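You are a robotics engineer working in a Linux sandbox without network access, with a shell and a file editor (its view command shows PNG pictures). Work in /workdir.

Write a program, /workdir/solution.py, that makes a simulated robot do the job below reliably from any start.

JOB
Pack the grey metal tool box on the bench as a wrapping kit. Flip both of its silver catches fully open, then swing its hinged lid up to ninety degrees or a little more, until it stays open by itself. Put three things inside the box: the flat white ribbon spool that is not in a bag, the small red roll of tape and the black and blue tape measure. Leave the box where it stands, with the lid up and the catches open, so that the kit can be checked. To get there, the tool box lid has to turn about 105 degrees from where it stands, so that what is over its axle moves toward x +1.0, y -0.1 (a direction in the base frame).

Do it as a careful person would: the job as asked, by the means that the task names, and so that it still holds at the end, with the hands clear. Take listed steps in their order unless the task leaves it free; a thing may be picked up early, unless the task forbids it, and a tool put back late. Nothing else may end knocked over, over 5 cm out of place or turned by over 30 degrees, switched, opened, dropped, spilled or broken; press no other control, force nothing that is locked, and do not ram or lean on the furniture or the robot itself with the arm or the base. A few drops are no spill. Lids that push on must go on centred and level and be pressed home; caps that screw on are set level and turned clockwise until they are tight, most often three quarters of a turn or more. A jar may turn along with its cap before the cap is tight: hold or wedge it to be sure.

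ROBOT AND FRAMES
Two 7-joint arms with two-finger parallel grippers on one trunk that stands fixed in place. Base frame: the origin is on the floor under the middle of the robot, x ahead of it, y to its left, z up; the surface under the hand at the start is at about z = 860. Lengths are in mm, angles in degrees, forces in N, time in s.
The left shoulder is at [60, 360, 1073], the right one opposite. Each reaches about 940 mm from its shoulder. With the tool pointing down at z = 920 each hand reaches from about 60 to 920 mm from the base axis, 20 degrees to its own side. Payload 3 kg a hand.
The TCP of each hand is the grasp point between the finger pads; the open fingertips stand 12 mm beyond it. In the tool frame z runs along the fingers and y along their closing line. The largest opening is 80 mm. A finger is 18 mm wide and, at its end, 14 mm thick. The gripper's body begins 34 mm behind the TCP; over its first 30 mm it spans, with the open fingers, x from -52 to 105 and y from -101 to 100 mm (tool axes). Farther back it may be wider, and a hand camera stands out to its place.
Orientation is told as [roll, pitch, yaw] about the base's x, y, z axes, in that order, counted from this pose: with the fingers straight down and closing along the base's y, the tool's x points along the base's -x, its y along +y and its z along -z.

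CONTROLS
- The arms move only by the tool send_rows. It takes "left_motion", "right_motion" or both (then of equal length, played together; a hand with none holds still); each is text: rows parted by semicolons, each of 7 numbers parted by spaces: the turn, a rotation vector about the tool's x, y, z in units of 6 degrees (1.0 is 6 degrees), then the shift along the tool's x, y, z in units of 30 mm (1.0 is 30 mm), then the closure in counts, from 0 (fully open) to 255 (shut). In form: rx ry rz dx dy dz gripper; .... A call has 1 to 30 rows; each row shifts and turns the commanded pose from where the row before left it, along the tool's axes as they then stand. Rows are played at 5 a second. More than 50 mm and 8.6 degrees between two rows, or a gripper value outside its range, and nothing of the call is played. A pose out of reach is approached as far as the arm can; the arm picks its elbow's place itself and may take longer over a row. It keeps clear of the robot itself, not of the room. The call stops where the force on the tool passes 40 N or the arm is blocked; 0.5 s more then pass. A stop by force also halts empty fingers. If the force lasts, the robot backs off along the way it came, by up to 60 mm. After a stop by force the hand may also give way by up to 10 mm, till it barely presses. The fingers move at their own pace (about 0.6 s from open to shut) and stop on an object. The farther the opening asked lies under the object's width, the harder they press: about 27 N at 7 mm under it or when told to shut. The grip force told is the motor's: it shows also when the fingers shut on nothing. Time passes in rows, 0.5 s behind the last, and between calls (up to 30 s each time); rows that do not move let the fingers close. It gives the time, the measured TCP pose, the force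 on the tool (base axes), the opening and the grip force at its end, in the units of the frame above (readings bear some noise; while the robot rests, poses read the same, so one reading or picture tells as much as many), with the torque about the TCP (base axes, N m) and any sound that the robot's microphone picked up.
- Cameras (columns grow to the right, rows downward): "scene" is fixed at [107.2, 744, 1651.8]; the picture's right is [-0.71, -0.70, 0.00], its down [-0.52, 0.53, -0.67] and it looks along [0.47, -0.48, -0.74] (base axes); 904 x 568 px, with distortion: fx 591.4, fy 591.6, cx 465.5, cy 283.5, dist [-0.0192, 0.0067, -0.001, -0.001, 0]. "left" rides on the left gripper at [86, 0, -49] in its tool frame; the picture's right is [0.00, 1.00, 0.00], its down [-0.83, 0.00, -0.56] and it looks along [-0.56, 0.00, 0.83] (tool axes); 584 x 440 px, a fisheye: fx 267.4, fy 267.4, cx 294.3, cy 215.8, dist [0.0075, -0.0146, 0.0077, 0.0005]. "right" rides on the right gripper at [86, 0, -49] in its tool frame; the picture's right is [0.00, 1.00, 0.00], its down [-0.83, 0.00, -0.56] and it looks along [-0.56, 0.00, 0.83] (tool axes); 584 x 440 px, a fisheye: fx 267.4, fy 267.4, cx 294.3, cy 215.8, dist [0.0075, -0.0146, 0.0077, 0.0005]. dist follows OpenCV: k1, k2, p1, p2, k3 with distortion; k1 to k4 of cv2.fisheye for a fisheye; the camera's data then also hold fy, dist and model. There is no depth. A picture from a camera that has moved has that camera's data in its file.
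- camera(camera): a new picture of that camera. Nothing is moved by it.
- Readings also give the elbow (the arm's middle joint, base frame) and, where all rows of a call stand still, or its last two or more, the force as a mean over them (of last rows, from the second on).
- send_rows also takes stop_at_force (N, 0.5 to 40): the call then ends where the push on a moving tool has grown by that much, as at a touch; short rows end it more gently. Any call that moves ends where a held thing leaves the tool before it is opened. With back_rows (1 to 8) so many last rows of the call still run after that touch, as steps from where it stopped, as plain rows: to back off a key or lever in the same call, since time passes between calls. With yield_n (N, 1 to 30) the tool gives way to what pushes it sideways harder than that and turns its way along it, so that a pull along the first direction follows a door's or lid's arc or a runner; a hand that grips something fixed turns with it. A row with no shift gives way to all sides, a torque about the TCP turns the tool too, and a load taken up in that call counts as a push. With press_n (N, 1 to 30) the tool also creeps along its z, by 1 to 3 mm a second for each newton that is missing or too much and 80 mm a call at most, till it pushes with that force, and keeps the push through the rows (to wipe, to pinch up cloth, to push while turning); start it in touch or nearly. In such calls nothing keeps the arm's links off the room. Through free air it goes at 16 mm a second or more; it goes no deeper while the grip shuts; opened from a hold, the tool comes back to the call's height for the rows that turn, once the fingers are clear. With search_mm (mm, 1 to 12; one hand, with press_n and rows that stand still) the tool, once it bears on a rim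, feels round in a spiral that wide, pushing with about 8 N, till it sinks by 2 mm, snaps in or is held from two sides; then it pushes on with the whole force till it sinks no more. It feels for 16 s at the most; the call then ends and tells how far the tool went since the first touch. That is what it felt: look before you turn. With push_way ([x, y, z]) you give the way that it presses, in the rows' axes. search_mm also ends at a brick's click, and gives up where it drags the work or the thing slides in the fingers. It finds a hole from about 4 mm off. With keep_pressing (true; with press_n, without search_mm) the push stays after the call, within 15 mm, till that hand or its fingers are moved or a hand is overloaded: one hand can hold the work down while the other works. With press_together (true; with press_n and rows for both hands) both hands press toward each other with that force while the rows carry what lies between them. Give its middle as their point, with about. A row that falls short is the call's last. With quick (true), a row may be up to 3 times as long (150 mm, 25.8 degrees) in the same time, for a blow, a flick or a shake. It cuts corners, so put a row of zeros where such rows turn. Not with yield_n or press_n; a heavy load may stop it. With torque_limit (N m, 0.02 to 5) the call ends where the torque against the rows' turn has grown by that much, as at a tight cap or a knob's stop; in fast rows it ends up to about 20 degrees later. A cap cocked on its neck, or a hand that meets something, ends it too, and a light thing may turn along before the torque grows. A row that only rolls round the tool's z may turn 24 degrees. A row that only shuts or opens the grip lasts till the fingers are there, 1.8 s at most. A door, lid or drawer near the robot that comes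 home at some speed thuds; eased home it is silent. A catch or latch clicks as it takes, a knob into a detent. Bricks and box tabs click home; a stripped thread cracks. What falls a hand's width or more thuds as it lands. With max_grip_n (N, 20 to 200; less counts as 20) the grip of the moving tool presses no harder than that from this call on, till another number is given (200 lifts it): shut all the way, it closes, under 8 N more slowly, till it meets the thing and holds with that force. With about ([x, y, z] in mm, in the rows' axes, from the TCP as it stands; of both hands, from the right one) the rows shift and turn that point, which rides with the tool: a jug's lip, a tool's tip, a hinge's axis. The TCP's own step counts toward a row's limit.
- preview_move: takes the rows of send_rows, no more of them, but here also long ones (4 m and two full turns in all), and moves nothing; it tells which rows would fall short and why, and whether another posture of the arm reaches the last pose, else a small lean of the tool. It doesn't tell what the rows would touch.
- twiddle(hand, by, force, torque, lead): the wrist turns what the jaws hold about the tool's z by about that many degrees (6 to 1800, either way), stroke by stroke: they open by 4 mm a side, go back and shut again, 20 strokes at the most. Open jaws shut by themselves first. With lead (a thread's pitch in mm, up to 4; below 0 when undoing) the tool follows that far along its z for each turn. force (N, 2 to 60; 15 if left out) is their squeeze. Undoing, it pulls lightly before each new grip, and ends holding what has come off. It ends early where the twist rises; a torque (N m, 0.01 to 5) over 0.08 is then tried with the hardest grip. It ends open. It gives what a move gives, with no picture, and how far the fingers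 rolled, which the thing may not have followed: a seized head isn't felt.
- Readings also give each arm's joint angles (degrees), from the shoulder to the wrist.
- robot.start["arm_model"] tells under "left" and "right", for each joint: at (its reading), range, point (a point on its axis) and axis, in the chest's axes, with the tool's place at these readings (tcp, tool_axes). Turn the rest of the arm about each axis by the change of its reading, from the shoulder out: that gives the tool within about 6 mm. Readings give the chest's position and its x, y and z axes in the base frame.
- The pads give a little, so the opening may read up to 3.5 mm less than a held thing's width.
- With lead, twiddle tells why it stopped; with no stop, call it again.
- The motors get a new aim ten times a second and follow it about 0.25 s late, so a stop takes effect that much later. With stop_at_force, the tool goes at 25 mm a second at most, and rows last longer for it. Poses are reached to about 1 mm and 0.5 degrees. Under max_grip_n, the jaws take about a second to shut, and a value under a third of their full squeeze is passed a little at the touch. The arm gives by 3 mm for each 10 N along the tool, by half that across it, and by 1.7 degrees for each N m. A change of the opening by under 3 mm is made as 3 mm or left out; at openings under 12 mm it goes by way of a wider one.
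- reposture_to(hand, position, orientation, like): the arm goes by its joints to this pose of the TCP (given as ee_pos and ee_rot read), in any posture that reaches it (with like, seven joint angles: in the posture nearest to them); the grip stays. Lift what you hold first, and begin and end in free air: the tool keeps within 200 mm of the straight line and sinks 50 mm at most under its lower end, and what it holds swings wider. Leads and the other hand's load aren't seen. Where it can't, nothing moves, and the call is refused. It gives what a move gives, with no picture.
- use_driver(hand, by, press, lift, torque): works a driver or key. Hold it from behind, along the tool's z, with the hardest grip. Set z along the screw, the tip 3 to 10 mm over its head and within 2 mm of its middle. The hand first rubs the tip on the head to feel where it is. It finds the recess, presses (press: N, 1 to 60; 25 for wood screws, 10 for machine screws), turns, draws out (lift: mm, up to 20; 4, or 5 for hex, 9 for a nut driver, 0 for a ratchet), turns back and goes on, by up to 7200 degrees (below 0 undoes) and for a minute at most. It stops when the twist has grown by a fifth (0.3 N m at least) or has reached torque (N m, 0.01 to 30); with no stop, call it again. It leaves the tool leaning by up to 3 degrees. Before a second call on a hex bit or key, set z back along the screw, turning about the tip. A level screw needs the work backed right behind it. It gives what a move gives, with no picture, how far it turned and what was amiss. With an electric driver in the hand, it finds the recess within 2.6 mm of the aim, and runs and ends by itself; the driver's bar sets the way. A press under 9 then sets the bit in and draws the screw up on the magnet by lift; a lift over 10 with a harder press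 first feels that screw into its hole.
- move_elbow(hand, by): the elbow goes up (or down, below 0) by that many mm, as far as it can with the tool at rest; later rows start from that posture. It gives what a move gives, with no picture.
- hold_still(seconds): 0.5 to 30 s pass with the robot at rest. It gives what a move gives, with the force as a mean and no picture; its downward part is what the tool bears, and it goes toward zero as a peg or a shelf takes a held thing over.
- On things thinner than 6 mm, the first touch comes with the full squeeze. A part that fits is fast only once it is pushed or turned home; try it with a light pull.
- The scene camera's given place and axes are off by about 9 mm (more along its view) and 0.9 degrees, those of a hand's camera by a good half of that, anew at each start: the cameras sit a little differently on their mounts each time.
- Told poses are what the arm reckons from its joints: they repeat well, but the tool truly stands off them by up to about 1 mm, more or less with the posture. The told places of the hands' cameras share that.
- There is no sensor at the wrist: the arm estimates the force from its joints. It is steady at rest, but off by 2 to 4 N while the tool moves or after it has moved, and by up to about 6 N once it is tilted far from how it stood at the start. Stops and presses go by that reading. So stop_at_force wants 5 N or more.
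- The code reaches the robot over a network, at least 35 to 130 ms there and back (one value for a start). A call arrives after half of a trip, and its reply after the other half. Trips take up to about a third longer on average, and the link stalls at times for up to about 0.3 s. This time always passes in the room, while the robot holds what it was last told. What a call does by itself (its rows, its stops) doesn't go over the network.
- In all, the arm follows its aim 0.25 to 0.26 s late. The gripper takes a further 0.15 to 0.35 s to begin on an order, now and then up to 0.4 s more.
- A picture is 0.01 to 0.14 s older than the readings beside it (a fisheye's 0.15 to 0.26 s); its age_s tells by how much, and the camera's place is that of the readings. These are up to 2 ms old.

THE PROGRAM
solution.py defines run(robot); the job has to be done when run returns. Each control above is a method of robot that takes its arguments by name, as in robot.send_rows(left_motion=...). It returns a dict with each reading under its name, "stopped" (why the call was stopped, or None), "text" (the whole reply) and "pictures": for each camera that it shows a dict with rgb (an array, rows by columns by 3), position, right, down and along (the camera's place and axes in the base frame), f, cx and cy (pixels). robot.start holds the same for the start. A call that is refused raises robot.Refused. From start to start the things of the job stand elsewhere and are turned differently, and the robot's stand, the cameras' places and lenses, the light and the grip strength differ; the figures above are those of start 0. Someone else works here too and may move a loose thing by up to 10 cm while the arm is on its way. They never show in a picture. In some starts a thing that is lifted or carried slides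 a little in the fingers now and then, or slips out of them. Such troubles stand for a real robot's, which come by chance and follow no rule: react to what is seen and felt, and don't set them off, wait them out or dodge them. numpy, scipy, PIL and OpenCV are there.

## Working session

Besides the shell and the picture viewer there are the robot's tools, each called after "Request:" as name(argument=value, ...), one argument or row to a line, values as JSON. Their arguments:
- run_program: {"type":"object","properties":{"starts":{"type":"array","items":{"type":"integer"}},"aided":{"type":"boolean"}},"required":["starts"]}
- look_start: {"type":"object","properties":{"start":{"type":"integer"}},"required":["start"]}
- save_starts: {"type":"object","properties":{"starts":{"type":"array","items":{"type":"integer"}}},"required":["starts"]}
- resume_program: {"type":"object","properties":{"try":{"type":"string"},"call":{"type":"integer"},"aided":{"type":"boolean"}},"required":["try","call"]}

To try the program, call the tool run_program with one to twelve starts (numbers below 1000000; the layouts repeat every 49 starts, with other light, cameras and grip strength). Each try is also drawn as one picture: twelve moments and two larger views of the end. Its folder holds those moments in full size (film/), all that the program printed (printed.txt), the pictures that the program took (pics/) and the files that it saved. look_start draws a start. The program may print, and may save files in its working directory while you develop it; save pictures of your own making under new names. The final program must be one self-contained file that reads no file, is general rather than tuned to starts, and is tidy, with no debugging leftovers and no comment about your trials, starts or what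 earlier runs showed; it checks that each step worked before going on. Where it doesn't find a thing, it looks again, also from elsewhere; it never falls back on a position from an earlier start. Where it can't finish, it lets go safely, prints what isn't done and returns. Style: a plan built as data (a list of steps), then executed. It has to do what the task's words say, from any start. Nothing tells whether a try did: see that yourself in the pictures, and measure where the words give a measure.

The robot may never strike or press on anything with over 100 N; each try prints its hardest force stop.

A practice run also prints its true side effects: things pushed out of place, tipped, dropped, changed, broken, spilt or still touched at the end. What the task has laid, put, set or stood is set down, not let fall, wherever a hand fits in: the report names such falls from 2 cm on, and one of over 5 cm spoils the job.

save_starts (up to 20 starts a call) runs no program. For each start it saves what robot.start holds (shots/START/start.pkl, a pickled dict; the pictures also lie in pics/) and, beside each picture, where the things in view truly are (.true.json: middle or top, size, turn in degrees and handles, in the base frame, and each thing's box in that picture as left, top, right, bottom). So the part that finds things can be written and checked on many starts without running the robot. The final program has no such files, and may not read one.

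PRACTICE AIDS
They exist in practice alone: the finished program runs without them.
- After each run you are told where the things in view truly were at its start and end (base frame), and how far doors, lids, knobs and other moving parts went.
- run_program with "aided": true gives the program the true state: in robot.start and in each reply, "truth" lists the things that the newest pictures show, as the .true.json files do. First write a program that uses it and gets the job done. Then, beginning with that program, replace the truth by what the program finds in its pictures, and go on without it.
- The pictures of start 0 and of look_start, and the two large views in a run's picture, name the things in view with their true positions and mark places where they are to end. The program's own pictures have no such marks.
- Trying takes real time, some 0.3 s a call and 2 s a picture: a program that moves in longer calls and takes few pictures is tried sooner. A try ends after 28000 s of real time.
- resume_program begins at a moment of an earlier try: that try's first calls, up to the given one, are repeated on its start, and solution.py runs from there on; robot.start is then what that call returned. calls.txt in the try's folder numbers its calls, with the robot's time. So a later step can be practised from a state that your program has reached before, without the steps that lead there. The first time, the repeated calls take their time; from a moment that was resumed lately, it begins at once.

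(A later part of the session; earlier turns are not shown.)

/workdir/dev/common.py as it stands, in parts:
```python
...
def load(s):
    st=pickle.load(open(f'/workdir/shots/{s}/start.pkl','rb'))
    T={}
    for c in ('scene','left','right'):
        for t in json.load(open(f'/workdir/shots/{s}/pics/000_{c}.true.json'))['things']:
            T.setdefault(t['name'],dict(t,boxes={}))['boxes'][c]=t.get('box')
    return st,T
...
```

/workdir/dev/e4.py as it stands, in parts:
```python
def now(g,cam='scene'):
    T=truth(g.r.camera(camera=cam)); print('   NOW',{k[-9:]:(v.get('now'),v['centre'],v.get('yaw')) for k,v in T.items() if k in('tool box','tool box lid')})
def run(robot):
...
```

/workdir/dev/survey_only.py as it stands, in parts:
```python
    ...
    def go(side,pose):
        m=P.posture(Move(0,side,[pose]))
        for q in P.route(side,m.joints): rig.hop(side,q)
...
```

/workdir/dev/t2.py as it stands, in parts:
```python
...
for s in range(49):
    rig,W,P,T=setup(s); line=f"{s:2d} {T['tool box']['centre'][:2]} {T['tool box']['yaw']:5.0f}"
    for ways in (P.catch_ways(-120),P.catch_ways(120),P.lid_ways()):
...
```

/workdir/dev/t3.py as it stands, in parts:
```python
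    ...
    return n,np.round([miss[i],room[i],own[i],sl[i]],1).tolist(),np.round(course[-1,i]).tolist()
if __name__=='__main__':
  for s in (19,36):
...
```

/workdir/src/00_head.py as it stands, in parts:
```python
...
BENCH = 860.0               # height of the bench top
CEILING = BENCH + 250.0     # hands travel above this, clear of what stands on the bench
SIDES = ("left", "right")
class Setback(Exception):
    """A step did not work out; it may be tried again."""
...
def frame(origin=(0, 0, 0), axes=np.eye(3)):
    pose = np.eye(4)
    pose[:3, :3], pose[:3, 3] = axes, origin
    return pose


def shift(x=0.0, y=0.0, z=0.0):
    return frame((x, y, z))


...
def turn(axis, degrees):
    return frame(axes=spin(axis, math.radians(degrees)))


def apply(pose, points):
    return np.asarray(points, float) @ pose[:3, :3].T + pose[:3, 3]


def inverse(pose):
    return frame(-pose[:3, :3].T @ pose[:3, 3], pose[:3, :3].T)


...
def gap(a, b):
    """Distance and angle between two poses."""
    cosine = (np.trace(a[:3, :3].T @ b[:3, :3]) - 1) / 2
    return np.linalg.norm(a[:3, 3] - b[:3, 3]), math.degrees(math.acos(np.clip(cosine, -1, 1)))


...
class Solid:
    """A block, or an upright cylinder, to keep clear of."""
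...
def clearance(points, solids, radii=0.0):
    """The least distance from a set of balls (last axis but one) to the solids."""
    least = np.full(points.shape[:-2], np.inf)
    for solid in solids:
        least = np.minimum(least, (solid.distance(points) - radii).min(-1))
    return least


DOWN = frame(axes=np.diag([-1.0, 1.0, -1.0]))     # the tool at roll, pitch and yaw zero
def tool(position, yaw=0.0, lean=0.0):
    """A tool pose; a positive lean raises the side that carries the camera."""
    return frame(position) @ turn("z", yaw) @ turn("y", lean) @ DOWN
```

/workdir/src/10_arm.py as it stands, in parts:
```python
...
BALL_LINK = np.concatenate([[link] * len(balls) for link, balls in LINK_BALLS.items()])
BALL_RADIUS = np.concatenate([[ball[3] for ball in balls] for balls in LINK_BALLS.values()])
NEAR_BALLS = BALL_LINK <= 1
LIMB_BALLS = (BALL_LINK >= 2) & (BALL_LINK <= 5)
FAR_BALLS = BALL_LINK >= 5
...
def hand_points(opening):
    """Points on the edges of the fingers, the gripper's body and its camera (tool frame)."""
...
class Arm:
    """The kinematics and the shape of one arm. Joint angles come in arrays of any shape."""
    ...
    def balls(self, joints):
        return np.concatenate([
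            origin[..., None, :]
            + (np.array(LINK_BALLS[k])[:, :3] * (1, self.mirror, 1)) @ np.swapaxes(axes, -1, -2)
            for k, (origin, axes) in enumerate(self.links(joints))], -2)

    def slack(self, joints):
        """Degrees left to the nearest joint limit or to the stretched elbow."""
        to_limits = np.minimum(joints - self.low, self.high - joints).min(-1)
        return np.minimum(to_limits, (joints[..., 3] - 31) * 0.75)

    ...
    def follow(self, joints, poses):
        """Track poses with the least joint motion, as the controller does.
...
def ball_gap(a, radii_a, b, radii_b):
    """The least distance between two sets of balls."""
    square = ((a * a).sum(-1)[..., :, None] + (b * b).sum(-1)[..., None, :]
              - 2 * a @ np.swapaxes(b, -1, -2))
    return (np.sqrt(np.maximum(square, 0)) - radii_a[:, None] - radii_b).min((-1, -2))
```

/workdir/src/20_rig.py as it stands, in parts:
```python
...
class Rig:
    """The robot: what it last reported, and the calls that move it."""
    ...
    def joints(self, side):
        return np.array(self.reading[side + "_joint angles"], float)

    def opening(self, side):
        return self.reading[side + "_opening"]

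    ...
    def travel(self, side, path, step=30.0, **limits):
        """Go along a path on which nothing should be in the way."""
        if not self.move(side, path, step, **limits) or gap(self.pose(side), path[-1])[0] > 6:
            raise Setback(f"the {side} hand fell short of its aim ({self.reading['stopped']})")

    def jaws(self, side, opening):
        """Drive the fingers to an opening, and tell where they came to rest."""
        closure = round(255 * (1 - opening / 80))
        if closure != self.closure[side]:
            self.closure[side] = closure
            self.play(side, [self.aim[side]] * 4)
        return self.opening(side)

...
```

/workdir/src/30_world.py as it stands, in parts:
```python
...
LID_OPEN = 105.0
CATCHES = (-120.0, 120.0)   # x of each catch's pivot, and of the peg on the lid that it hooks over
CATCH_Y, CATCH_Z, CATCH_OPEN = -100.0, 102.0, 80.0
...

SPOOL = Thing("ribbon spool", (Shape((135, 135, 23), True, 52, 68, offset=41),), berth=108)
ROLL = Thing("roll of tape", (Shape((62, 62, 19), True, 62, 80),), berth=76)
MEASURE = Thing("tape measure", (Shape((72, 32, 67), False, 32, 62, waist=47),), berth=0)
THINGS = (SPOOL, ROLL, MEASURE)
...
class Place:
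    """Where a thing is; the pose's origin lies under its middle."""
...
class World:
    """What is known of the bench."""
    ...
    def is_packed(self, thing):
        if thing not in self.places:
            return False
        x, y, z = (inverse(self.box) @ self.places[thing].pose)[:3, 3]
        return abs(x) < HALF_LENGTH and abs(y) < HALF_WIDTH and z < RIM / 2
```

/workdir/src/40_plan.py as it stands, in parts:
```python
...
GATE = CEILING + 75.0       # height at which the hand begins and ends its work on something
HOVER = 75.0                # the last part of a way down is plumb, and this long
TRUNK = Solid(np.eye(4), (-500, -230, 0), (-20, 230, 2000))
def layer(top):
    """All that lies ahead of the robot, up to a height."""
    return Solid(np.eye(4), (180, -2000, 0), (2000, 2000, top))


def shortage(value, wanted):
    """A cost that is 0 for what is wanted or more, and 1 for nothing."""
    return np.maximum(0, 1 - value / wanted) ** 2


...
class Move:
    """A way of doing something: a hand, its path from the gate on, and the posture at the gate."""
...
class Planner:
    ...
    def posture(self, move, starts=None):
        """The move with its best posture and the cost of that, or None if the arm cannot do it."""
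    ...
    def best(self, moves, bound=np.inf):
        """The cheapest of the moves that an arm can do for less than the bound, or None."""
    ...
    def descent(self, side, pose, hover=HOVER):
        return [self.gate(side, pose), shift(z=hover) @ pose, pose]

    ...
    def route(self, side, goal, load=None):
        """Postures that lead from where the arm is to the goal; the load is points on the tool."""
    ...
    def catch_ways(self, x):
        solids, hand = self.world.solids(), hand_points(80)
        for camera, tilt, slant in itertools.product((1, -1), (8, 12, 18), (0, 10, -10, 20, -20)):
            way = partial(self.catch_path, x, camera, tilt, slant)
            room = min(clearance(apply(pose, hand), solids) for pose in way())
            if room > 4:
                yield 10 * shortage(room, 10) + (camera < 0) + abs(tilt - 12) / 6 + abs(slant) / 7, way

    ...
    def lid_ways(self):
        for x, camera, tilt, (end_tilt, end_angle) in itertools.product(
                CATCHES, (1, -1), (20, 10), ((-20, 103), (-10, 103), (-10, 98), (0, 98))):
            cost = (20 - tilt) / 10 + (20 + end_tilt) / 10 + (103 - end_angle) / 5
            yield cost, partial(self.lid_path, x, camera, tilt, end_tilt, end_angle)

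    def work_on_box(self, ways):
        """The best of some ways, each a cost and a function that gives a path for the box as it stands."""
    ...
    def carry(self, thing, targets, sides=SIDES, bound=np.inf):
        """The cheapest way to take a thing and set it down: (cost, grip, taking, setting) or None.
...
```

View /workdir/dev/m0.png

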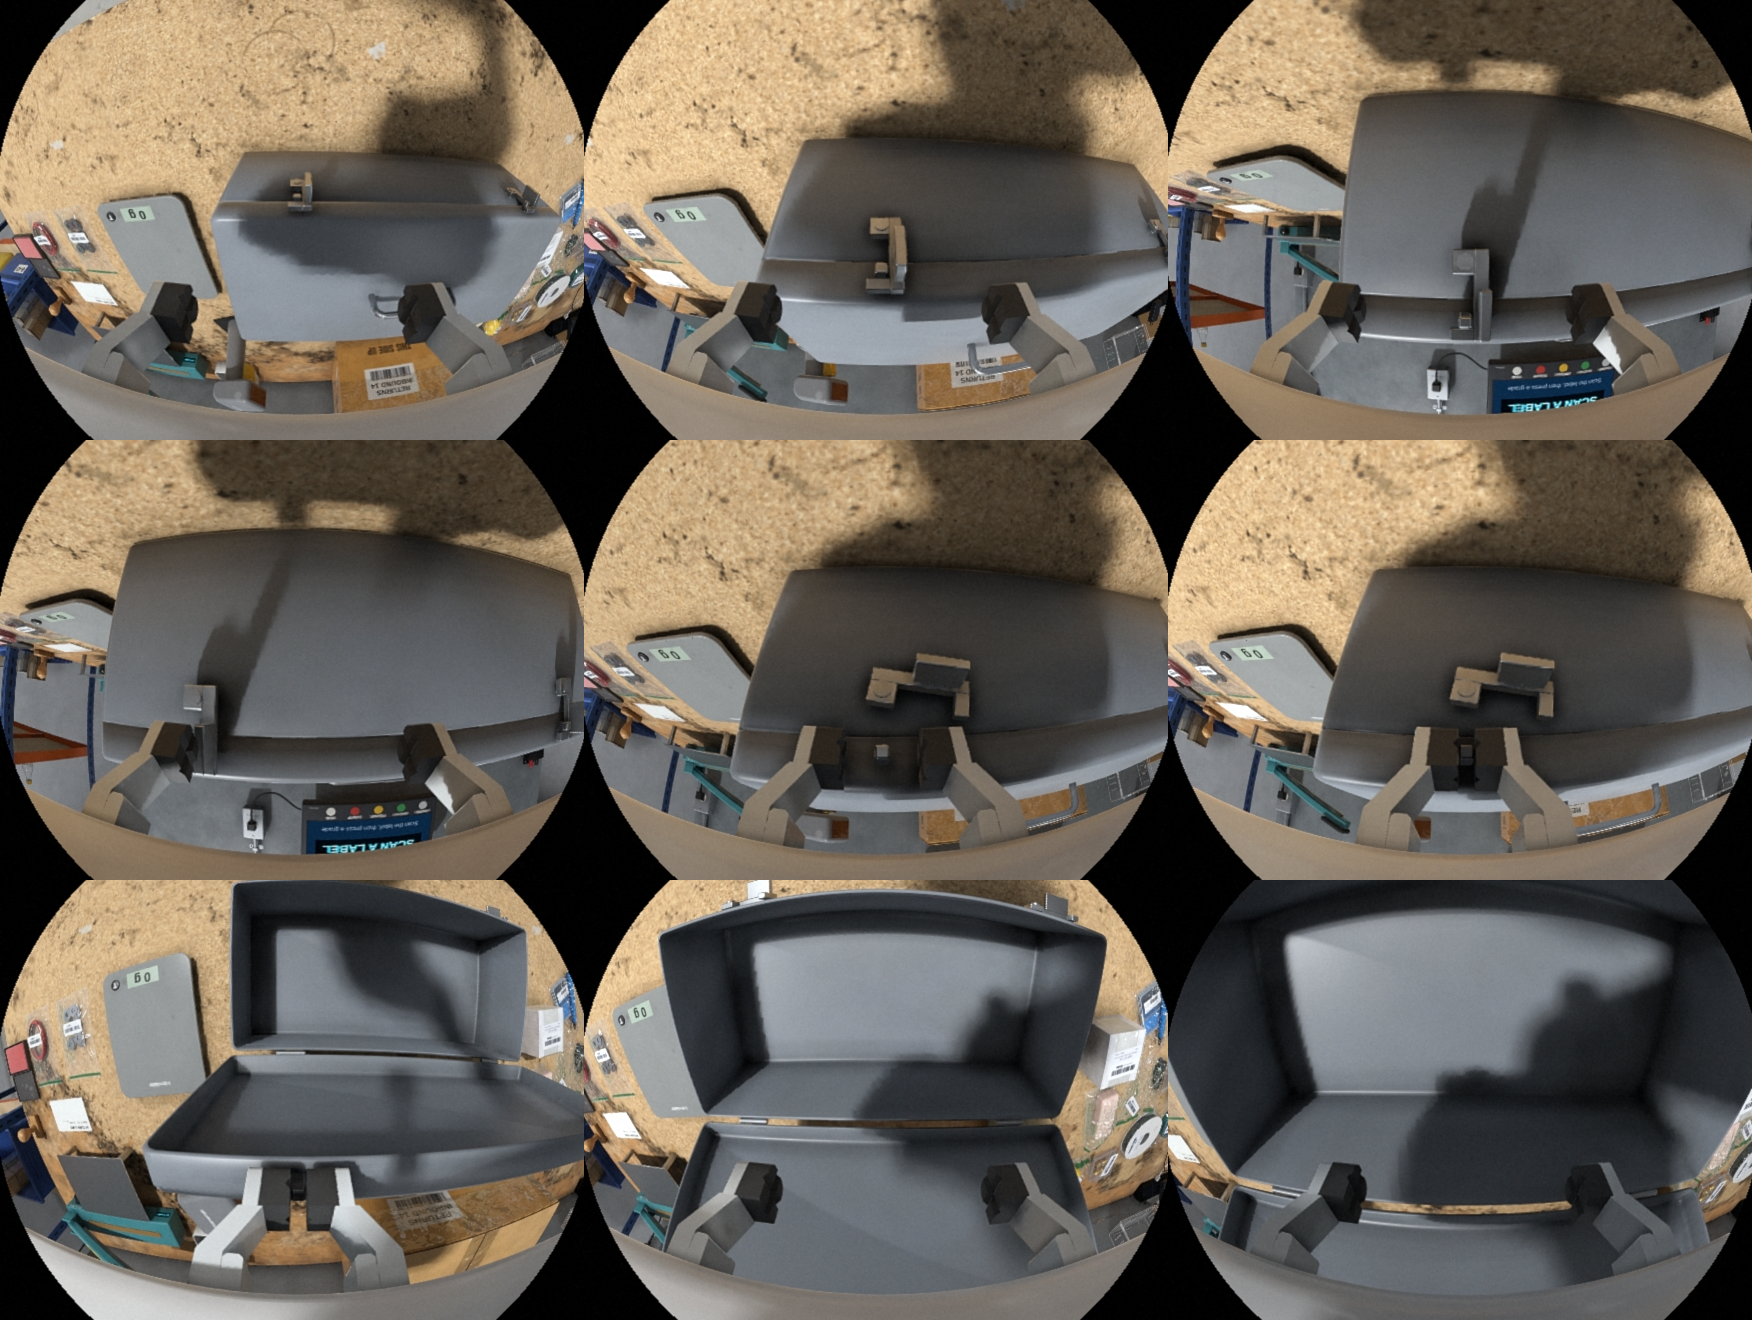

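```bash
cd /workdir && cat >> src/40_plan.py <<'EOF'

    def restings(self, thing, spots, grip):
        """Costs and poses of the tool that set a thing on the bench, at spots with their costs."""
        shape, solids = self.world.places[thing].shape, self.world.solids(but=thing)
        hand = hand_points(shape.spread)
        for (cost, x, y), yaw in itertools.product(spots, range(0, 360, 30)):
            pose = shift(x, y, BENCH) @ turn("z", yaw) @ grip
            room = clearance(apply(pose, hand), solids)
            if room > 10:
                yield cost + 10 * shortage(room, 40), pose

    # -- looking

    def side_view(self, face):
        """A move that shows the box's long side at -y (face -1) or at +y (face 1) from above and outside."""
        moves = []
        for side, out, along, lean in itertools.product(SIDES, (140, 110, 80), (0, 60, -60), (0, 15)):
            pose = self.world.box @ tool((along, face * (out + 10), GATE - BENCH), -90 * face, lean)
            away = abs(pose[1, 3] - self.rig.arms[side].shoulder[1]) / 150
            moves.append(Move(away + (140 - out) / 30 + abs(along) / 60 + lean / 15, side, [pose]))
        return self.best(moves)

    def top_view(self, point, height=GATE, sides=SIDES, not_yaw=None):
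        """A move that shows a point from above, if need be from another side than before."""
        moves = []
        for side, yaw, back in itertools.product(sides, range(0, 360, 45), (0, 70, 140)):
            if not_yaw is None or math.cos(math.radians(yaw - not_yaw)) < 0.5:
                pose = shift(*point[:2], height) @ turn("z", yaw) @ tool((40 - back, 0, 0), 0, 10)
                if clearance(apply(pose, hand_points(80)), self.world.solids()) > 35:
                    away = abs(pose[1, 3] - self.rig.arms[side].shoulder[1]) / 300
                    moves.append(Move(away + back / 70, side, [pose]))
        return self.best(moves)
EOF
cat > src/70_job.py <<'EOF'

# ---------------------------------------------------------------- the job

PARKED = {"left": tool((250, 620, 1300)), "right": tool((250, -620, 1300))}
SURVEY = {
    "left": [tool((400, 300, 1320), 0, 14), tool((620, 430, 1270), -90, 15), tool((540, 140, 1190), 70, 10)],
    "right": [tool((430, -270, 1380), 0, 14), tool((580, -520, 1330), 80, 10), tool((480, 30, 1190), -50, 25),
              tool((480, 30, 1260), 70, 10)],
}
MOVED = 20.0        # a thing found farther than this from where it was expected needs a new plan


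@dataclass
class Load:
    """What a hand holds."""
    thing: Thing
    side: str
    grip: np.ndarray
    width: float


class Job:
    def __init__(self, robot):
        self.rig, self.world = Rig(robot), World()
        self.planner = Planner(self.rig, self.world)
        self.eyes = Eyes(self.rig, self.world)
        self.load = None
        self.way_out = None     # a hand that is down at its work, and the path that leads back up

    # -- getting about

    def transit(self, side, joints):
        points = None
        if self.load and self.load.side == side:
            points = apply(inverse(self.load.grip), self.world.places[self.load.thing].shape.points())
        for hop in self.planner.route(side, joints, points):
            self.rig.hop(side, hop)
            self.check_load()

    def park(self, side):
        if gap(self.rig.pose(side), PARKED[side])[0] > 20:
            self.transit(side, self.planner.posture(Move(0, side, [PARKED[side]])).joints)

    def go_to(self, move):
        """Bring a hand to the beginning of a move, with the other hand out of the way."""
        if move is None:
            raise Setback("no arm can get there")
        self.park(SIDES[move.side == "left"])
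        self.transit(move.side, move.joints)

    def look(self, move):
        self.go_to(move)
        return self.eyes.view(move.side)

    def come_up(self):
        if self.way_out:
            (side, path), self.way_out = self.way_out, None
            self.rig.travel(side, path)

    def recover(self):
        """After a setback, bring the hand back up; it keeps hold only of a thing that it carries."""
        if self.load and self.rig.opening(self.load.side) < self.load.width / 2:
            self.load = None
        self.come_up()

    # -- the box

    def survey(self, attempt):
        """Look over the bench, calibrate the hands' cameras, and find the box and the things."""
        views = []
        for side in SIDES:
            for pose in SURVEY[side]:
                pose = shift(0, 0, 25 * attempt) @ pose @ turn("z", 10 * attempt)
                views.append(self.look(self.planner.posture(Move(0, side, [pose]))))
        self.eyes.calibrate()
        self.eyes.find_box(views)
        self.eyes.find_things(views)
        self.eyes.find_catches([self.look(self.planner.side_view(face)) for face in (1, -1)])

    def begin_on_box(self, ways):
        """Go to the gate of the best way, and give its hand and its path for the box as seen from there."""
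        move = self.planner.work_on_box(ways)
        before = self.world.box
        self.eyes.follow_box(self.look(move))
        if gap(before, self.world.box)[0] > MOVED:
            raise Setback("the box has been moved")
        return move.side, move.path[0], move.way()

    def open_catch(self, attempt, x):
        side, gate, (above, *stroke) = self.begin_on_box(self.planner.catch_ways(x))
        self.rig.jaws(side, 80)
        self.way_out = side, [above, gate]
        self.rig.travel(side, [above])
        self.rig.travel(side, stroke[:1], stop_at_force=10)
        self.rig.move(side, stroke[1:], stop_at_force=15)
        self.way_out = side, [shift(z=75) @ self.rig.pose(side), gate]
        self.come_up()
        view = self.look(self.planner.side_view(-1))
        self.eyes.follow_box(view)
        if self.eyes.catch_angle(view, x) < CATCH_OPEN - 8:
            raise Setback("the catch is not fully open")

    def raise_lid(self, attempt):
        side, gate, (before, pinch, *swing, after) = self.begin_on_box(self.planner.lid_ways())
        self.rig.jaws(side, 28)
        self.way_out = side, [before, gate]
        self.rig.travel(side, [before])
        self.rig.travel(side, [pinch], stop_at_force=10)
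        if not 3 < self.rig.jaws(side, 0) < 10:
            self.rig.jaws(side, 28)
            raise Setback("the fingers missed the lid's peg")
        self.rig.move(side, swing)
        self.rig.jaws(side, 28)
        self.way_out = side, [after @ inverse(swing[-1]) @ self.rig.pose(side)]
        self.world.lid = LID_OPEN
        self.come_up()
        self.rig.jaws(side, 80)
        self.check_lid(self.look(self.planner.side_view(-1)))

    def check_lid(self, view):
        self.world.lid = self.eyes.lid_angle(view)
        if self.world.lid < 92:
            raise Setback("the lid is not up")
        self.eyes.follow_box(view)

    # -- the things

    def check_load(self):
        if self.load and self.rig.opening(self.load.side) < self.load.width / 2:
            raise Setback(f"the {self.load.thing.name} has slipped out")

    def search(self, thing):
        """Look for a thing where it was last, then all over the bench, then in the box."""
        last = self.world.places.pop(thing, None)
        points = [] if last is None else [last.pose[:3, 3]]
        points += [(x, y) for y in (400, 100, -200, -500, 700) for x in (380, 750)]
        for point in points:
            move = self.planner.top_view(point, GATE + 60)
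            if move and self.eyes.find_thing(thing, self.look(move)):
                return
        raise Setback(f"the {thing.name} is nowhere to be seen")

    def sight(self, thing, side, pose):
        """Look at a thing from on the way; gives the tool's pose, shifted to where the thing is."""
        before = self.world.places[thing]
        if not self.eyes.find_thing(thing, self.eyes.view(side), near=before):
            self.come_up()
            self.search(thing)
            raise Setback(f"the {thing.name} was not where it had been")
        now = self.world.places[thing]
        distance, angle = gap(before.pose, now.pose)
        if now.shape is not before.shape or distance > MOVED or angle > 15:
            raise Setback(f"the {thing.name} has been moved")
        return now.pose @ inverse(before.pose) @ pose

    def take(self, thing, grip, move):
        side, shape = move.side, self.world.places[thing].shape
        gate, _, pose = move.path
        self.go_to(move)
        self.rig.jaws(side, 80)
        pose = self.sight(thing, side, pose)
        self.way_out = side, [gate]
        self.rig.travel(side, [shift(z=HOVER) @ pose])
        pose = self.sight(thing, side, pose)
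        self.rig.jaws(side, shape.spread)
        self.way_out = side, [shift(z=HOVER) @ pose, gate]
        self.rig.travel(side, [shift(z=35) @ pose])
        self.rig.travel(side, [pose], stop_at_force=8)
        width = self.rig.jaws(side, 0)
        if abs(width - shape.width) > 6:
            self.rig.jaws(side, shape.spread)
            raise Setback(f"the fingers did not close on the {thing.name}")
        self.load = Load(thing, side, grip, width)
        self.come_up()
        self.check_load()

    def set_down(self, move):
        """Lower the load until it touches, and let go."""
        side, thing, grip = move.side, self.load.thing, self.load.grip
        shape = self.world.places[thing].shape
        gate, above, pose = move.path
        self.go_to(move)
        self.way_out = side, [above, gate]
        self.rig.travel(side, [above])
        self.rig.move(side, [shift(z=-3) @ pose], stop_at_force=7)
        self.check_load()
        if self.rig.pose(side)[2, 3] > pose[2, 3] + 30:
            raise Setback(f"the {thing.name} met something on the way down")
        self.rig.jaws(side, shape.spread)
        self.world.places[thing], self.load = Place(shape, pose @ inverse(grip)), None
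        self.come_up()
        self.rig.jaws(side, 80)
        if not self.eyes.find_thing(thing, self.eyes.view(side), near=self.world.places[thing]):
            self.search(thing)

    def put_aside(self):
        """Set the load down on a free part of the bench."""
        side, thing, grip = self.load.side, self.load.thing, self.load.grip
        poses = self.planner.restings(thing, self.eyes.free_spots(thing), grip)
        self.set_down(self.planner.best(Move(cost, side, self.planner.descent(side, pose))
                                        for cost, pose in poses))

    def pack(self, attempt, thing):
        """Carry a thing into the box, by way of the bench if one arm cannot do it well."""
        if self.load:
            self.put_aside()
        if thing not in self.world.places or attempt and not self.world.is_packed(thing):
            self.search(thing)
        for bound in (8, np.inf):
            if self.world.is_packed(thing):
                return
            plan = self.planner.carry(thing, partial(self.planner.stowings, thing), bound=bound)
            if plan is None:
                spots = self.eyes.free_spots(thing)
                plan = self.planner.carry(thing, partial(self.planner.restings, thing, spots))
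            if plan is None:
                raise Setback(f"neither arm can carry the {thing.name}")
            _, grip, taking, setting = plan
            self.take(thing, grip, taking)
            self.set_down(setting)
        if not self.world.is_packed(thing):
            raise Setback(f"the {thing.name} is not in the box")

    def inspect(self, attempt):
        view = self.look(self.planner.side_view(-1))
        self.check_lid(view)
        for side in SIDES:
            self.park(side)


PLAN = [
    ("look over the bench", Job.survey),
    ("open the first catch", Job.open_catch, CATCHES[0]),
    ("open the second catch", Job.open_catch, CATCHES[1]),
    ("raise the lid", Job.raise_lid),
    ("pack the ribbon spool", Job.pack, SPOOL),
    ("pack the roll of tape", Job.pack, ROLL),
    ("pack the tape measure", Job.pack, MEASURE),
    ("check the kit and withdraw", Job.inspect),
]


def run(robot):
    job = Job(robot)
    for name, action, *details in PLAN:
        for attempt in range(4):
            try:
                action(job, attempt, *details)
                print(f"done: {name} {job.rig.reading['time_s']}")
                break
            except Setback as setback:
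                print(f"setback ({name}): {setback}")
                job.recover()
        else:
            print("not done:", name)
            return
EOF
cat > dev/eyes_aided.py <<'EOF'

TRUE_NAMES={SPOOL:'ribbon spool',ROLL:'insulating tape',MEASURE:'tape measure'}
class Eyes:
    def __init__(s,rig,world):
        s.rig,s.world=rig,world; s.T={}; s.log=[]; s.note(rig.robot.start)
    def note(s,r):
        t=r['truth']; t=t['things'] if isinstance(t,dict) else t
        s.now={x['name']:x for x in t}; s.T.update(s.now)
    def view(s,side):
        import pickle
        if not getattr(s.rig.robot,'mock',0): s.rig.robot.hold_still(seconds=0.5)
        r=s.rig.robot.camera(camera=side); s.note(r)
        if not getattr(s.rig.robot,'mock',0):
            import traceback
            pickle.dump(dict(pic=r['pictures'][side],side=side,truth=s.T,now=list(s.now),opening=s.rig.opening(side),tcp=s.rig.pose(side),other=s.rig.reading,
                             where=[f.name for f in traceback.extract_stack()[-5:-1]]),open(f'v{len(s.log):02d}.pkl','wb'))
        s.log.append(side); return side
    def calibrate(s): pass
    def find_box(s,views=None):
        b=s.T['tool box']; yaw=b['yaw']
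        s.world.box=shift(*b['centre'][:2],BENCH)@turn('z',yaw)
    follow_box=find_box
    def find_catches(s,views): pass
    def find_things(s,views):
        for th in THINGS: s.find_thing(th,None)
    def find_thing(s,th,view,near=None):
        t=s.T.get(TRUE_NAMES[th])
        if t is None: return False
        yaw=t['yaw']
        if near is not None:
            y0=math.degrees(math.atan2(near.pose[1,0],near.pose[0,0])); yaw=y0 if th.shapes[0].round else y0+(yaw-y0+90)%180-90
        s.world.places[th]=Place(th.shapes[0],shift(*t['centre'][:2],t['foot_top_z'][0])@turn('z',yaw)); return True
    def catch_angle(s,view,x):
        for n in('left tool box catch','right tool box catch'):
            if abs(apply(inverse(s.world.box),s.T[n]['pivot'])[0]-x)<30: return s.T[n]['now']
    def lid_angle(s,view): return s.T['tool box lid']['now']
    def free_spots(s,th):
        out=[]; sp=s.T['ribbon spool'] if 'sp' not in s.__dict__ else s.sp; s.sp=sp; dx=sp['centre'][0]-927
        for x in range(int(370+dx),int(520+dx),30):
            for y in range(-100,400,30):
                room=float(clearance(np.array([[x,y,BENCH+10.]]),s.world.solids(but=th)))-th.shapes[0].size[0]/2
                if room>15: out.append((5*shortage(room,70)+abs(y-50)/100+abs(x-450)/100,x,y))
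        return sorted(out)[:3]
EOF
cat > dev/mock.py <<'EOF'
"""Kinematic mock: runs the job with true places and measures clearances to the real clutter."""
import sys,time,copy; sys.path.insert(0,'/workdir/dev')
from common import load
import glob,json
exec(''.join(open(f'/workdir/{f}.py').read() for f in ('src/00_head','src/10_arm','src/20_rig','src/30_world','src/40_plan','dev/eyes_aided','src/70_job')))
def alltruth(s):
    st,T=load(s)
    for k in (s+49,s-49):
        if 0<=k<60:
            for n,t in load(k)[1].items(): T.setdefault(n,t)
    return st,T
class Mock:
    mock=1
    class Refused(Exception): pass
    def __init__(m,s):
        st,T=alltruth(s); m.T=T; m.start=dict(st,truth=list(T.values())); m.arms={k:Arm(k,st) for k in SIDES}
        m.q={k:np.array(st[k+'_joint angles']) for k in SIDES}; m.cmd={k:m.arms[k].pose(m.q[k]) for k in SIDES}; m.open=dict.fromkeys(SIDES,80.); m.t=0; m.held=None; m.calls=0
        d=np.array(T['ribbon spool']['centre'][:2])-(927,447); F=shift(*d,BENCH)
        m.clutter={'carton':Solid(F,(955,-210,0),(1265,155,232)),'scanner':Solid(F@shift(880,-410)@turn('z',-160),(-33,-58,0),(33,58,193)),
          'ptape':Solid(F@shift(854,52),(-56,-56,0),(56,56,72),True),'wbox':Solid(F@shift(698,183)@turn('z',-81),(-42,-43,0),(42,43,61)),
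          'monitor':Solid(F,(1150,-500,400),(1300,300,900)),'pink':Solid(F@shift(854,245)@turn('z',-70),(-38,-80,0),(38,80,32)),
          'green':Solid(F@shift(889,584),(-55,-55,0),(55,55,30),True),'strap':Solid(F@shift(799,372)@turn('z',-78),(-71,-77,0),(71,77,18)),
          'clam':Solid(F@shift(1003,341),(-35,-35,0),(35,35,25),True)}
        m.worst={}; m.step=''
    def reading(m):
        r=dict(stopped=None,time_s=round(m.t))
        for k in SIDES:
            p=m.arms[k].pose(m.q[k]); r[k+'_ee_pos']=p[:3,3]; r[k+'_ee_rot']=Rotation.from_matrix((p@DOWN)[:3,:3]).as_euler('xyz',degrees=True); r[k+'_joint angles']=m.q[k]; r[k+'_opening']=m.open[k]
        return r
    def check(m,k,q):
        arm=m.arms[k]; hp=apply(arm.pose(q),hand_points(m.open[k])); b=arm.balls(q)[LIMB_BALLS]
        for n,so in m.clutter.items():
            d=min(so.distance(hp).min(),(so.distance(b)-BALL_RADIUS[LIMB_BALLS]).min())
            if d<m.worst.get(n,(15,))[0]: m.worst[n]=(round(float(d)),m.where())
        if m.held: m.minx=min(getattr(m,'minx',9e9),arm.pose(q)[0,3])
    def where(m):
        import traceback; return [f.name for f in traceback.extract_stack() if f.name in('open_catch','raise_lid','take','set_down','survey','transit')][-1]
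    def hold_still(m,seconds): return m.reading()
    def camera(m,camera): return dict(truth=list(m.T.values()))
    def reposture_to(m,hand,position,orientation,like):
        for q in np.linspace(m.q[hand],like,12): m.check(hand,q)
        m.q[hand]=np.array(like); m.cmd[hand]=m.arms[hand].pose(m.q[hand]); m.t+=3; m.calls+=1; return m.reading()
    def send_rows(m,left_motion=None,right_motion=None,**k):
        side='left' if left_motion else 'right'; m.calls+=1
        for row in (left_motion or right_motion).split(';'):
            v=np.array(row.split(),float); assert np.linalg.norm(v[:3])*6<8.6 and np.linalg.norm(v[3:6])*30<50
            m.cmd[side]=m.cmd[side]@frame(v[3:6]*30,Rotation.from_rotvec(v[:3]*6,degrees=True).as_matrix())
            m.q[side]=m.arms[side].follow(m.q[side][None],[m.cmd[side]])[0][-1,0]; m.t+=.2
            assert m.arms[side].slack(m.q[side])>0,('slack',m.where(),m.q[side])
            m.check(side,m.q[side]); want=80*(1-v[6]/255)
            if want>5:
                if m.held and m.held[0]==side:
                    _,n,g=m.held; p=m.cmd[side]@g; m.T[n]=dict(m.T[n],centre=list(p[:3,3]),foot_top_z=[p[2,3]+3],yaw=math.degrees(math.atan2(p[1,0],p[0,0]))); m.held=None
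                m.open[side]=want
            elif m.open[side]>10 and not m.held and m.where()=='take':
                for th,n in TRUE_NAMES.items():
                    t=m.T[n]
                    if math.dist(t['centre'][:2],m.cmd[side][:2,3])<45:
                        m.held=(side,n,inverse(m.cmd[side])@shift(*t['centre'][:2],BENCH)@turn('z',t['yaw'])); m.open[side]=th.shapes[0].width
                        m.notes.append(f"{side[0]}{n[:3]} l{math.degrees(math.acos(-m.cmd[side][2,2])):.0f}")
            elif m.where()=='raise_lid': m.open[side]=6; m.T['tool box lid']=dict(m.T['tool box lid'],now=105)
            if m.where()=='open_catch':
                for n in('left tool box catch','right tool box catch'): m.T[n]=dict(m.T[n],now=80)
        return m.reading()
if __name__=='__main__':
    import io,contextlib,traceback
    for s in map(int,sys.argv[1:]):
        t0=time.time(); out=io.StringIO()
        try:
            m=Mock(s); m.notes=[]
            for n in ['tool box lid','left tool box catch','right tool box catch']: 
                if n not in m.T:
                    B=shift(*m.T['tool box']['centre'][:2],BENCH)@turn('z',m.T['tool box']['yaw']); m.T[n]=dict(name=n,now=0,pivot=apply(B,(-120 if 'left' in n else 120,-100,102)))
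            with contextlib.redirect_stdout(out): run(m)
        except Exception: traceback.print_exc(limit=-3)
        print(s,f'cpu {time.time()-t0:.0f}s sim {m.t:.0f}s calls {m.calls}',m.notes,m.worst,'minx',round(getattr(m,'minx',0)),[l for l in out.getvalue().split('\n') if l and not l.startswith('done')],flush=True)
EOF
cd dev; export OMP_NUM_THREADS=1; (timeout 560 python3 mock.py 0 1 2 3 4 5 6 7 8 9 10 > /tmp/a.txt 2>&1 & timeout 560 python3 mock.py 21 19 14 31 33 29 36 24 41 > /tmp/b.txt 2>&1; wait); cat /tmp/a.txt /tmp/b.txt
```

```text
0 cpu 34s sim 192s calls 85 ['lrib l22', 'lins l15'] {} minx 324 ['setback (pack the tape measure): there is no clear way for the right arm', 'setback (pack the tape measure): there is no clear way for the right arm', 'setback (pack the tape measure): there is no clear way for the right arm', 'setback (pack the tape measure): there is no clear way for the right arm', 'not done: pack the tape measure']
1 cpu 62s sim 151s calls 66 ['lrib l0'] {} minx 426 ['setback (pack the ribbon spool): there is no clear way for the right arm', 'setback (pack the ribbon spool): there is no clear way for the right arm', 'setback (pack the ribbon spool): there is no clear way for the left arm', 'setback (pack the ribbon spool): there is no clear way for the right arm', 'not done: pack the ribbon spool']
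2 cpu 39s sim 157s calls 68 ['lrib l15'] {'green': (6, 'take')} minx 493 ['setback (pack the roll of tape): there is no clear way for the right arm', 'setback (pack the roll of tape): there is no clear way for the right arm', 'setback (pack the roll of tape): there is no clear way for the left arm', 'setback (pack the roll of tape): there is no clear way for the right arm', 'not done: pack the roll of tape']
3 cpu 17s sim 108s calls 45 [] {} minx 0 ['setback (pack the ribbon spool): neither arm can carry the ribbon spool', 'setback (pack the ribbon spool): there is no clear way for the left arm', 'setback (pack the ribbon spool): there is no clear way for the left arm', 'setback (pack the ribbon spool): neither arm can carry the ribbon spool', 'not done: pack the ribbon spool']
4 cpu 32s sim 201s calls 88 ['lrib l22', 'lins l22'] {'strap': (8, 'take')} minx 355 ['setback (pack the tape measure): there is no clear way for the right arm', 'setback (pack the tape measure): there is no clear way for the right arm', 'setback (pack the tape measure): there is no clear way for the right arm', 'setback (pack the tape measure): there is no clear way for the right arm', 'not done: pack the tape measure']
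5 cpu 50s sim 211s calls 93 ['lrib l0', 'rrib l15'] {} minx 390 ['setback (pack the roll of tape): there is no clear way for the right arm', 'setback (pack the roll of tape): there is no clear way for the right arm', 'setback (pack the roll of tape): there is no clear way for the right arm', 'setback (pack the roll of tape): there is no clear way for the right arm', 'not done: pack the roll of tape']
6 cpu 32s sim 154s calls 67 ['lrib l15'] {'green': (6, 'take')} minx 517 ['setback (pack the roll of tape): there is no clear way for the right arm', 'setback (pack the roll of tape): there is no clear way for the left arm', 'setback (pack the roll of tape): there is no clear way for the right arm', 'setback (pack the roll of tape): there is no clear way for the left arm', 'not done: pack the roll of tape']
7 cpu 31s sim 133s calls 60 ['lrib l15'] {'strap': (-5, 'take')} minx 570 ['setback (pack the roll of tape): there is no clear way for the right arm', 'setback (pack the roll of tape): there is no clear way for the left arm', 'setback (pack the roll of tape): there is no clear way for the left arm', 'setback (pack the roll of tape): there is no clear way for the left arm', 'not done: pack the roll of tape']
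8 cpu 32s sim 139s calls 62 ['lrib l15'] {'strap': (-4, 'take')} minx 421 ['setback (pack the roll of tape): there is no clear way for the right arm', 'setback (pack the roll of tape): there is no clear way for the left arm', 'setback (pack the roll of tape): there is no clear way for the right arm', 'setback (pack the roll of tape): there is no clear way for the left arm', 'not done: pack the roll of tape']
9 cpu 3s sim 0s calls 0 [] {} minx 0 ['setback (look over the bench): there is no clear way for the right arm', 'setback (look over the bench): there is no clear way for the right arm', 'setback (look over the bench): there is no clear way for the right arm', 'setback (look over the bench): there is no clear way for the right arm', 'not done: look over the bench']
10 cpu 34s sim 140s calls 62 ['lrib l22'] {'strap': (-5, 'take')} minx 526 ['setback (pack the roll of tape): there is no clear way for the right arm', 'setback (pack the roll of tape): there is no clear way for the left arm', 'setback (pack the roll of tape): there is no clear way for the left arm', 'setback (pack the roll of tape): there is no clear way for the left arm', 'not done: pack the roll of tape']
21 cpu 72s sim 251s calls 124 ['lrib l22', 'rrib l22', 'lins l15', 'rins l29', 'rtap l22'] {'strap': (8, 'take')} minx 362 []
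19 cpu 88s sim 264s calls 147 ['lrib l22', 'lins l15', 'lins l0', 'lins l0', 'lins l0', 'lins l0', 'lins l0', 'lins l0', 'lins l0'] {} minx 253 ['setback (pack the roll of tape): the roll of tape is not in the box', 'setback (pack the roll of tape): the roll of tape is not in the box', 'setback (pack the roll of tape): the roll of tape is not in the box', 'setback (pack the roll of tape): the roll of tape is not in the box', 'not done: pack the roll of tape']
14 cpu 27s sim 155s calls 67 ['lrib l15'] {'carton': (-10, 'raise_lid'), 'strap': (-4, 'take')} minx 513 ['setback (pack the roll of tape): there is no clear way for the right arm', 'setback (pack the roll of tape): there is no clear way for the left arm', 'setback (pack the roll of tape): there is no clear way for the right arm', 'setback (pack the roll of tape): there is no clear way for the left arm', 'not done: pack the roll of tape']
31 cpu 51s sim 233s calls 111 ['lrib l22', 'rrib l22', 'lins l8', 'rins l22'] {'strap': (8, 'take')} minx 370 ['setback (pack the tape measure): neither arm can carry the tape measure', 'setback (pack the tape measure): neither arm can carry the tape measure', 'setback (pack the tape measure): neither arm can carry the tape measure', 'setback (pack the tape measure): neither arm can carry the tape measure', 'not done: pack the tape measure']
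33 cpu 48s sim 143s calls 63 ['lrib l15'] {'strap': (-4, 'take')} minx 535 ['setback (pack the roll of tape): there is no clear way for the right arm', 'setback (pack the roll of tape): there is no clear way for the left arm', 'setback (pack the roll of tape): there is no clear way for the left arm', 'setback (pack the roll of tape): there is no clear way for the left arm', 'not done: pack the roll of tape']
29 cpu 60s sim 164s calls 70 ['lrib l22'] {'green': (-6, 'take')} minx 511 ['setback (pack the roll of tape): there is no clear way for the right arm', 'setback (pack the roll of tape): there is no clear way for the right arm', 'setback (pack the roll of tape): there is no clear way for the right arm', 'setback (pack the roll of tape): there is no clear way for the left arm', 'not done: pack the roll of tape']
36 cpu 49s sim 182s calls 94 ['lrib l15', 'lrib l15', 'lrib l15', 'lrib l15'] {'green': (15, 'take')} minx 403 ['setback (pack the ribbon spool): there is no clear way for the left arm', 'setback (pack the ribbon spool): there is no clear way for the left arm', 'setback (pack the ribbon spool): there is no clear way for the left arm', 'setback (pack the ribbon spool): there is no clear way for the left arm', 'not done: pack the ribbon spool']
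24 cpu 47s sim 204s calls 96 ['lrib l22', 'rrib l15', 'rins l15'] {} minx 340 ['setback (pack the tape measure): there is no clear way for the right arm', 'setback (pack the tape measure): there is no clear way for the left arm', 'setback (pack the tape measure): there is no clear way for the left arm', 'setback (pack the tape measure): there is no clear way for the right arm', 'not done: pack the tape measure']
41 cpu 57s sim 169s calls 72 ['lrib l15'] {'strap': (-4, 'take')} minx 509 ['setback (pack the roll of tape): there is no clear way for the right arm', 'setback (pack the roll of tape): there is no clear way for the right arm', 'setback (pack the roll of tape): there is no clear way for the right arm', 'setback (pack the roll of tape): there is no clear way for the right arm', 'not done: pack the roll of tape']
```

```bash
cd /workdir/dev && cat > t4.py <<'EOF'
from mock import *
import mock as M
def comp(P,side,q):
    arm,other=P.rig.arms[side],SIDES[side=='left']; b=arm.balls(q); r=BALL_RADIUS; mv=~NEAR_BALLS
    so=P.world.solids()+[TRUNK,layer(CEILING)]
    d=[(so_.distance(b[mv])-r[mv]) for so_ in so]; i=int(np.argmin([x.min() for x in d]))
    return 'solid',i,len(so),'ball',BALL_LINK[mv][d[i].argmin()],round(d[i].min()),'other',round(ball_gap(b[mv],r[mv],P.rig.arms[other].balls(P.rig.joints(other)),r)),'own',round(ball_gap(b[FAR_BALLS],r[FAR_BALLS],b[NEAR_BALLS],r[NEAR_BALLS])),np.round(arm.pose(q)[:3,3]).tolist(),np.round(q).tolist()
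old=Planner.route
def route(P,side,goal,load=None):
    try: return old(P,side,goal,load)
    except Setback:
        print(side,'\n start',*comp(P,side,P.rig.joints(side)),'\n goal',*comp(P,side,goal),file=sys.stderr); raise KeyboardInterrupt
Planner.route=route
for s in map(int,sys.argv[1:]):
    m=Mock(s); m.notes=[]
    for n in ['tool box lid','left tool box catch','right tool box catch']: 
        if n not in m.T:
            B=shift(*m.T['tool box']['centre'][:2],BENCH)@turn('z',m.T['tool box']['yaw']); m.T[n]=dict(name=n,now=0,pivot=apply(B,(-120 if 'left' in n else 120,-100,102)))
    print('==',s,file=sys.stderr)
    try: run(m)
    except KeyboardInterrupt: pass
EOF
export OMP_NUM_THREADS=1; (python3 t4.py 9 2 7 0 >/dev/null 2>/tmp/a.txt & python3 t4.py 36 1 5 >/dev/null 2>/tmp/b.txt; wait); cat /tmp/a.txt /tmp/b.txt
```

```text
== 9
right 
 start solid 0 2 ball 3 -12 other 295 own 270 [391.0, -494.0, 1246.0] [-16.0, -36.0, -4.0, 127.0, -3.0, 89.0, -19.0] 
 goal solid 0 2 ball 2 28 other 225 own 250 [250.0, -620.0, 1300.0] [-100.0, -46.0, 26.0, 120.0, 19.0, 103.0, -77.0]
== 2
right 
 start solid 9 11 ball 2 28 other 250 own 250 [250.0, -620.0, 1300.0] [-100.0, -46.0, 25.0, 120.0, 19.0, 103.0, -77.0] 
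 goal solid 9 11 ball 3 30 other -78 own 434 [317.0, 305.0, 1185.0] [69.0, 19.0, -1.0, 80.0, 2.0, 66.0, -185.0]
== 7
right 
 start solid 9 11 ball 2 28 other 250 own 250 [250.0, -620.0, 1300.0] [-100.0, -46.0, 26.0, 120.0, 19.0, 103.0, -77.0] 
 goal solid 9 11 ball 3 40 other -50 own 436 [298.0, 276.0, 1185.0] [66.0, 19.0, -1.0, 78.0, 15.0, 78.0, 107.0]
== 0
right 
 start solid 9 11 ball 2 28 other 250 own 250 [250.0, -620.0, 1300.0] [-100.0, -46.0, 26.0, 120.0, 19.0, 103.0, -77.0] 
 goal solid 9 11 ball 3 43 other -40 own 438 [346.0, 231.0, 1185.0] [65.0, 19.0, -1.0, 77.0, 0.0, 85.0, -25.0]
== 36
left 
 start solid 10 11 ball 6 58 other 410 own 430 [675.0, 447.0, 1185.0] [-12.0, 20.0, 1.0, 73.0, 10.0, 98.0, 43.0] 
 goal solid 9 11 ball 3 44 other -39 own 429 [368.0, -181.0, 1185.0] [67.0, 20.0, -4.0, 74.0, -9.0, 97.0, -45.0]
== 1
right 
 start solid 9 11 ball 2 28 other 250 own 250 [250.0, -620.0, 1300.0] [-100.0, -46.0, 26.0, 120.0, 19.0, 103.0, -77.0] 
 goal solid 9 11 ball 3 56 other -3 own 434 [418.0, 257.0, 1185.0] [63.0, 19.0, -4.0, 80.0, 2.0, 66.0, -181.0]
== 5
right 
 start solid 9 11 ball 3 52 other 416 own 303 [498.0, -306.0, 1185.0] [18.0, -20.0, -15.0, 123.0, 10.0, 80.0, 75.0] 
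 goal solid 9 11 ball 3 56 other -21 own 438 [363.0, 223.0, 1185.0] [56.0, 19.0, 8.0, 77.0, -3.0, 85.0, -33.0]
```

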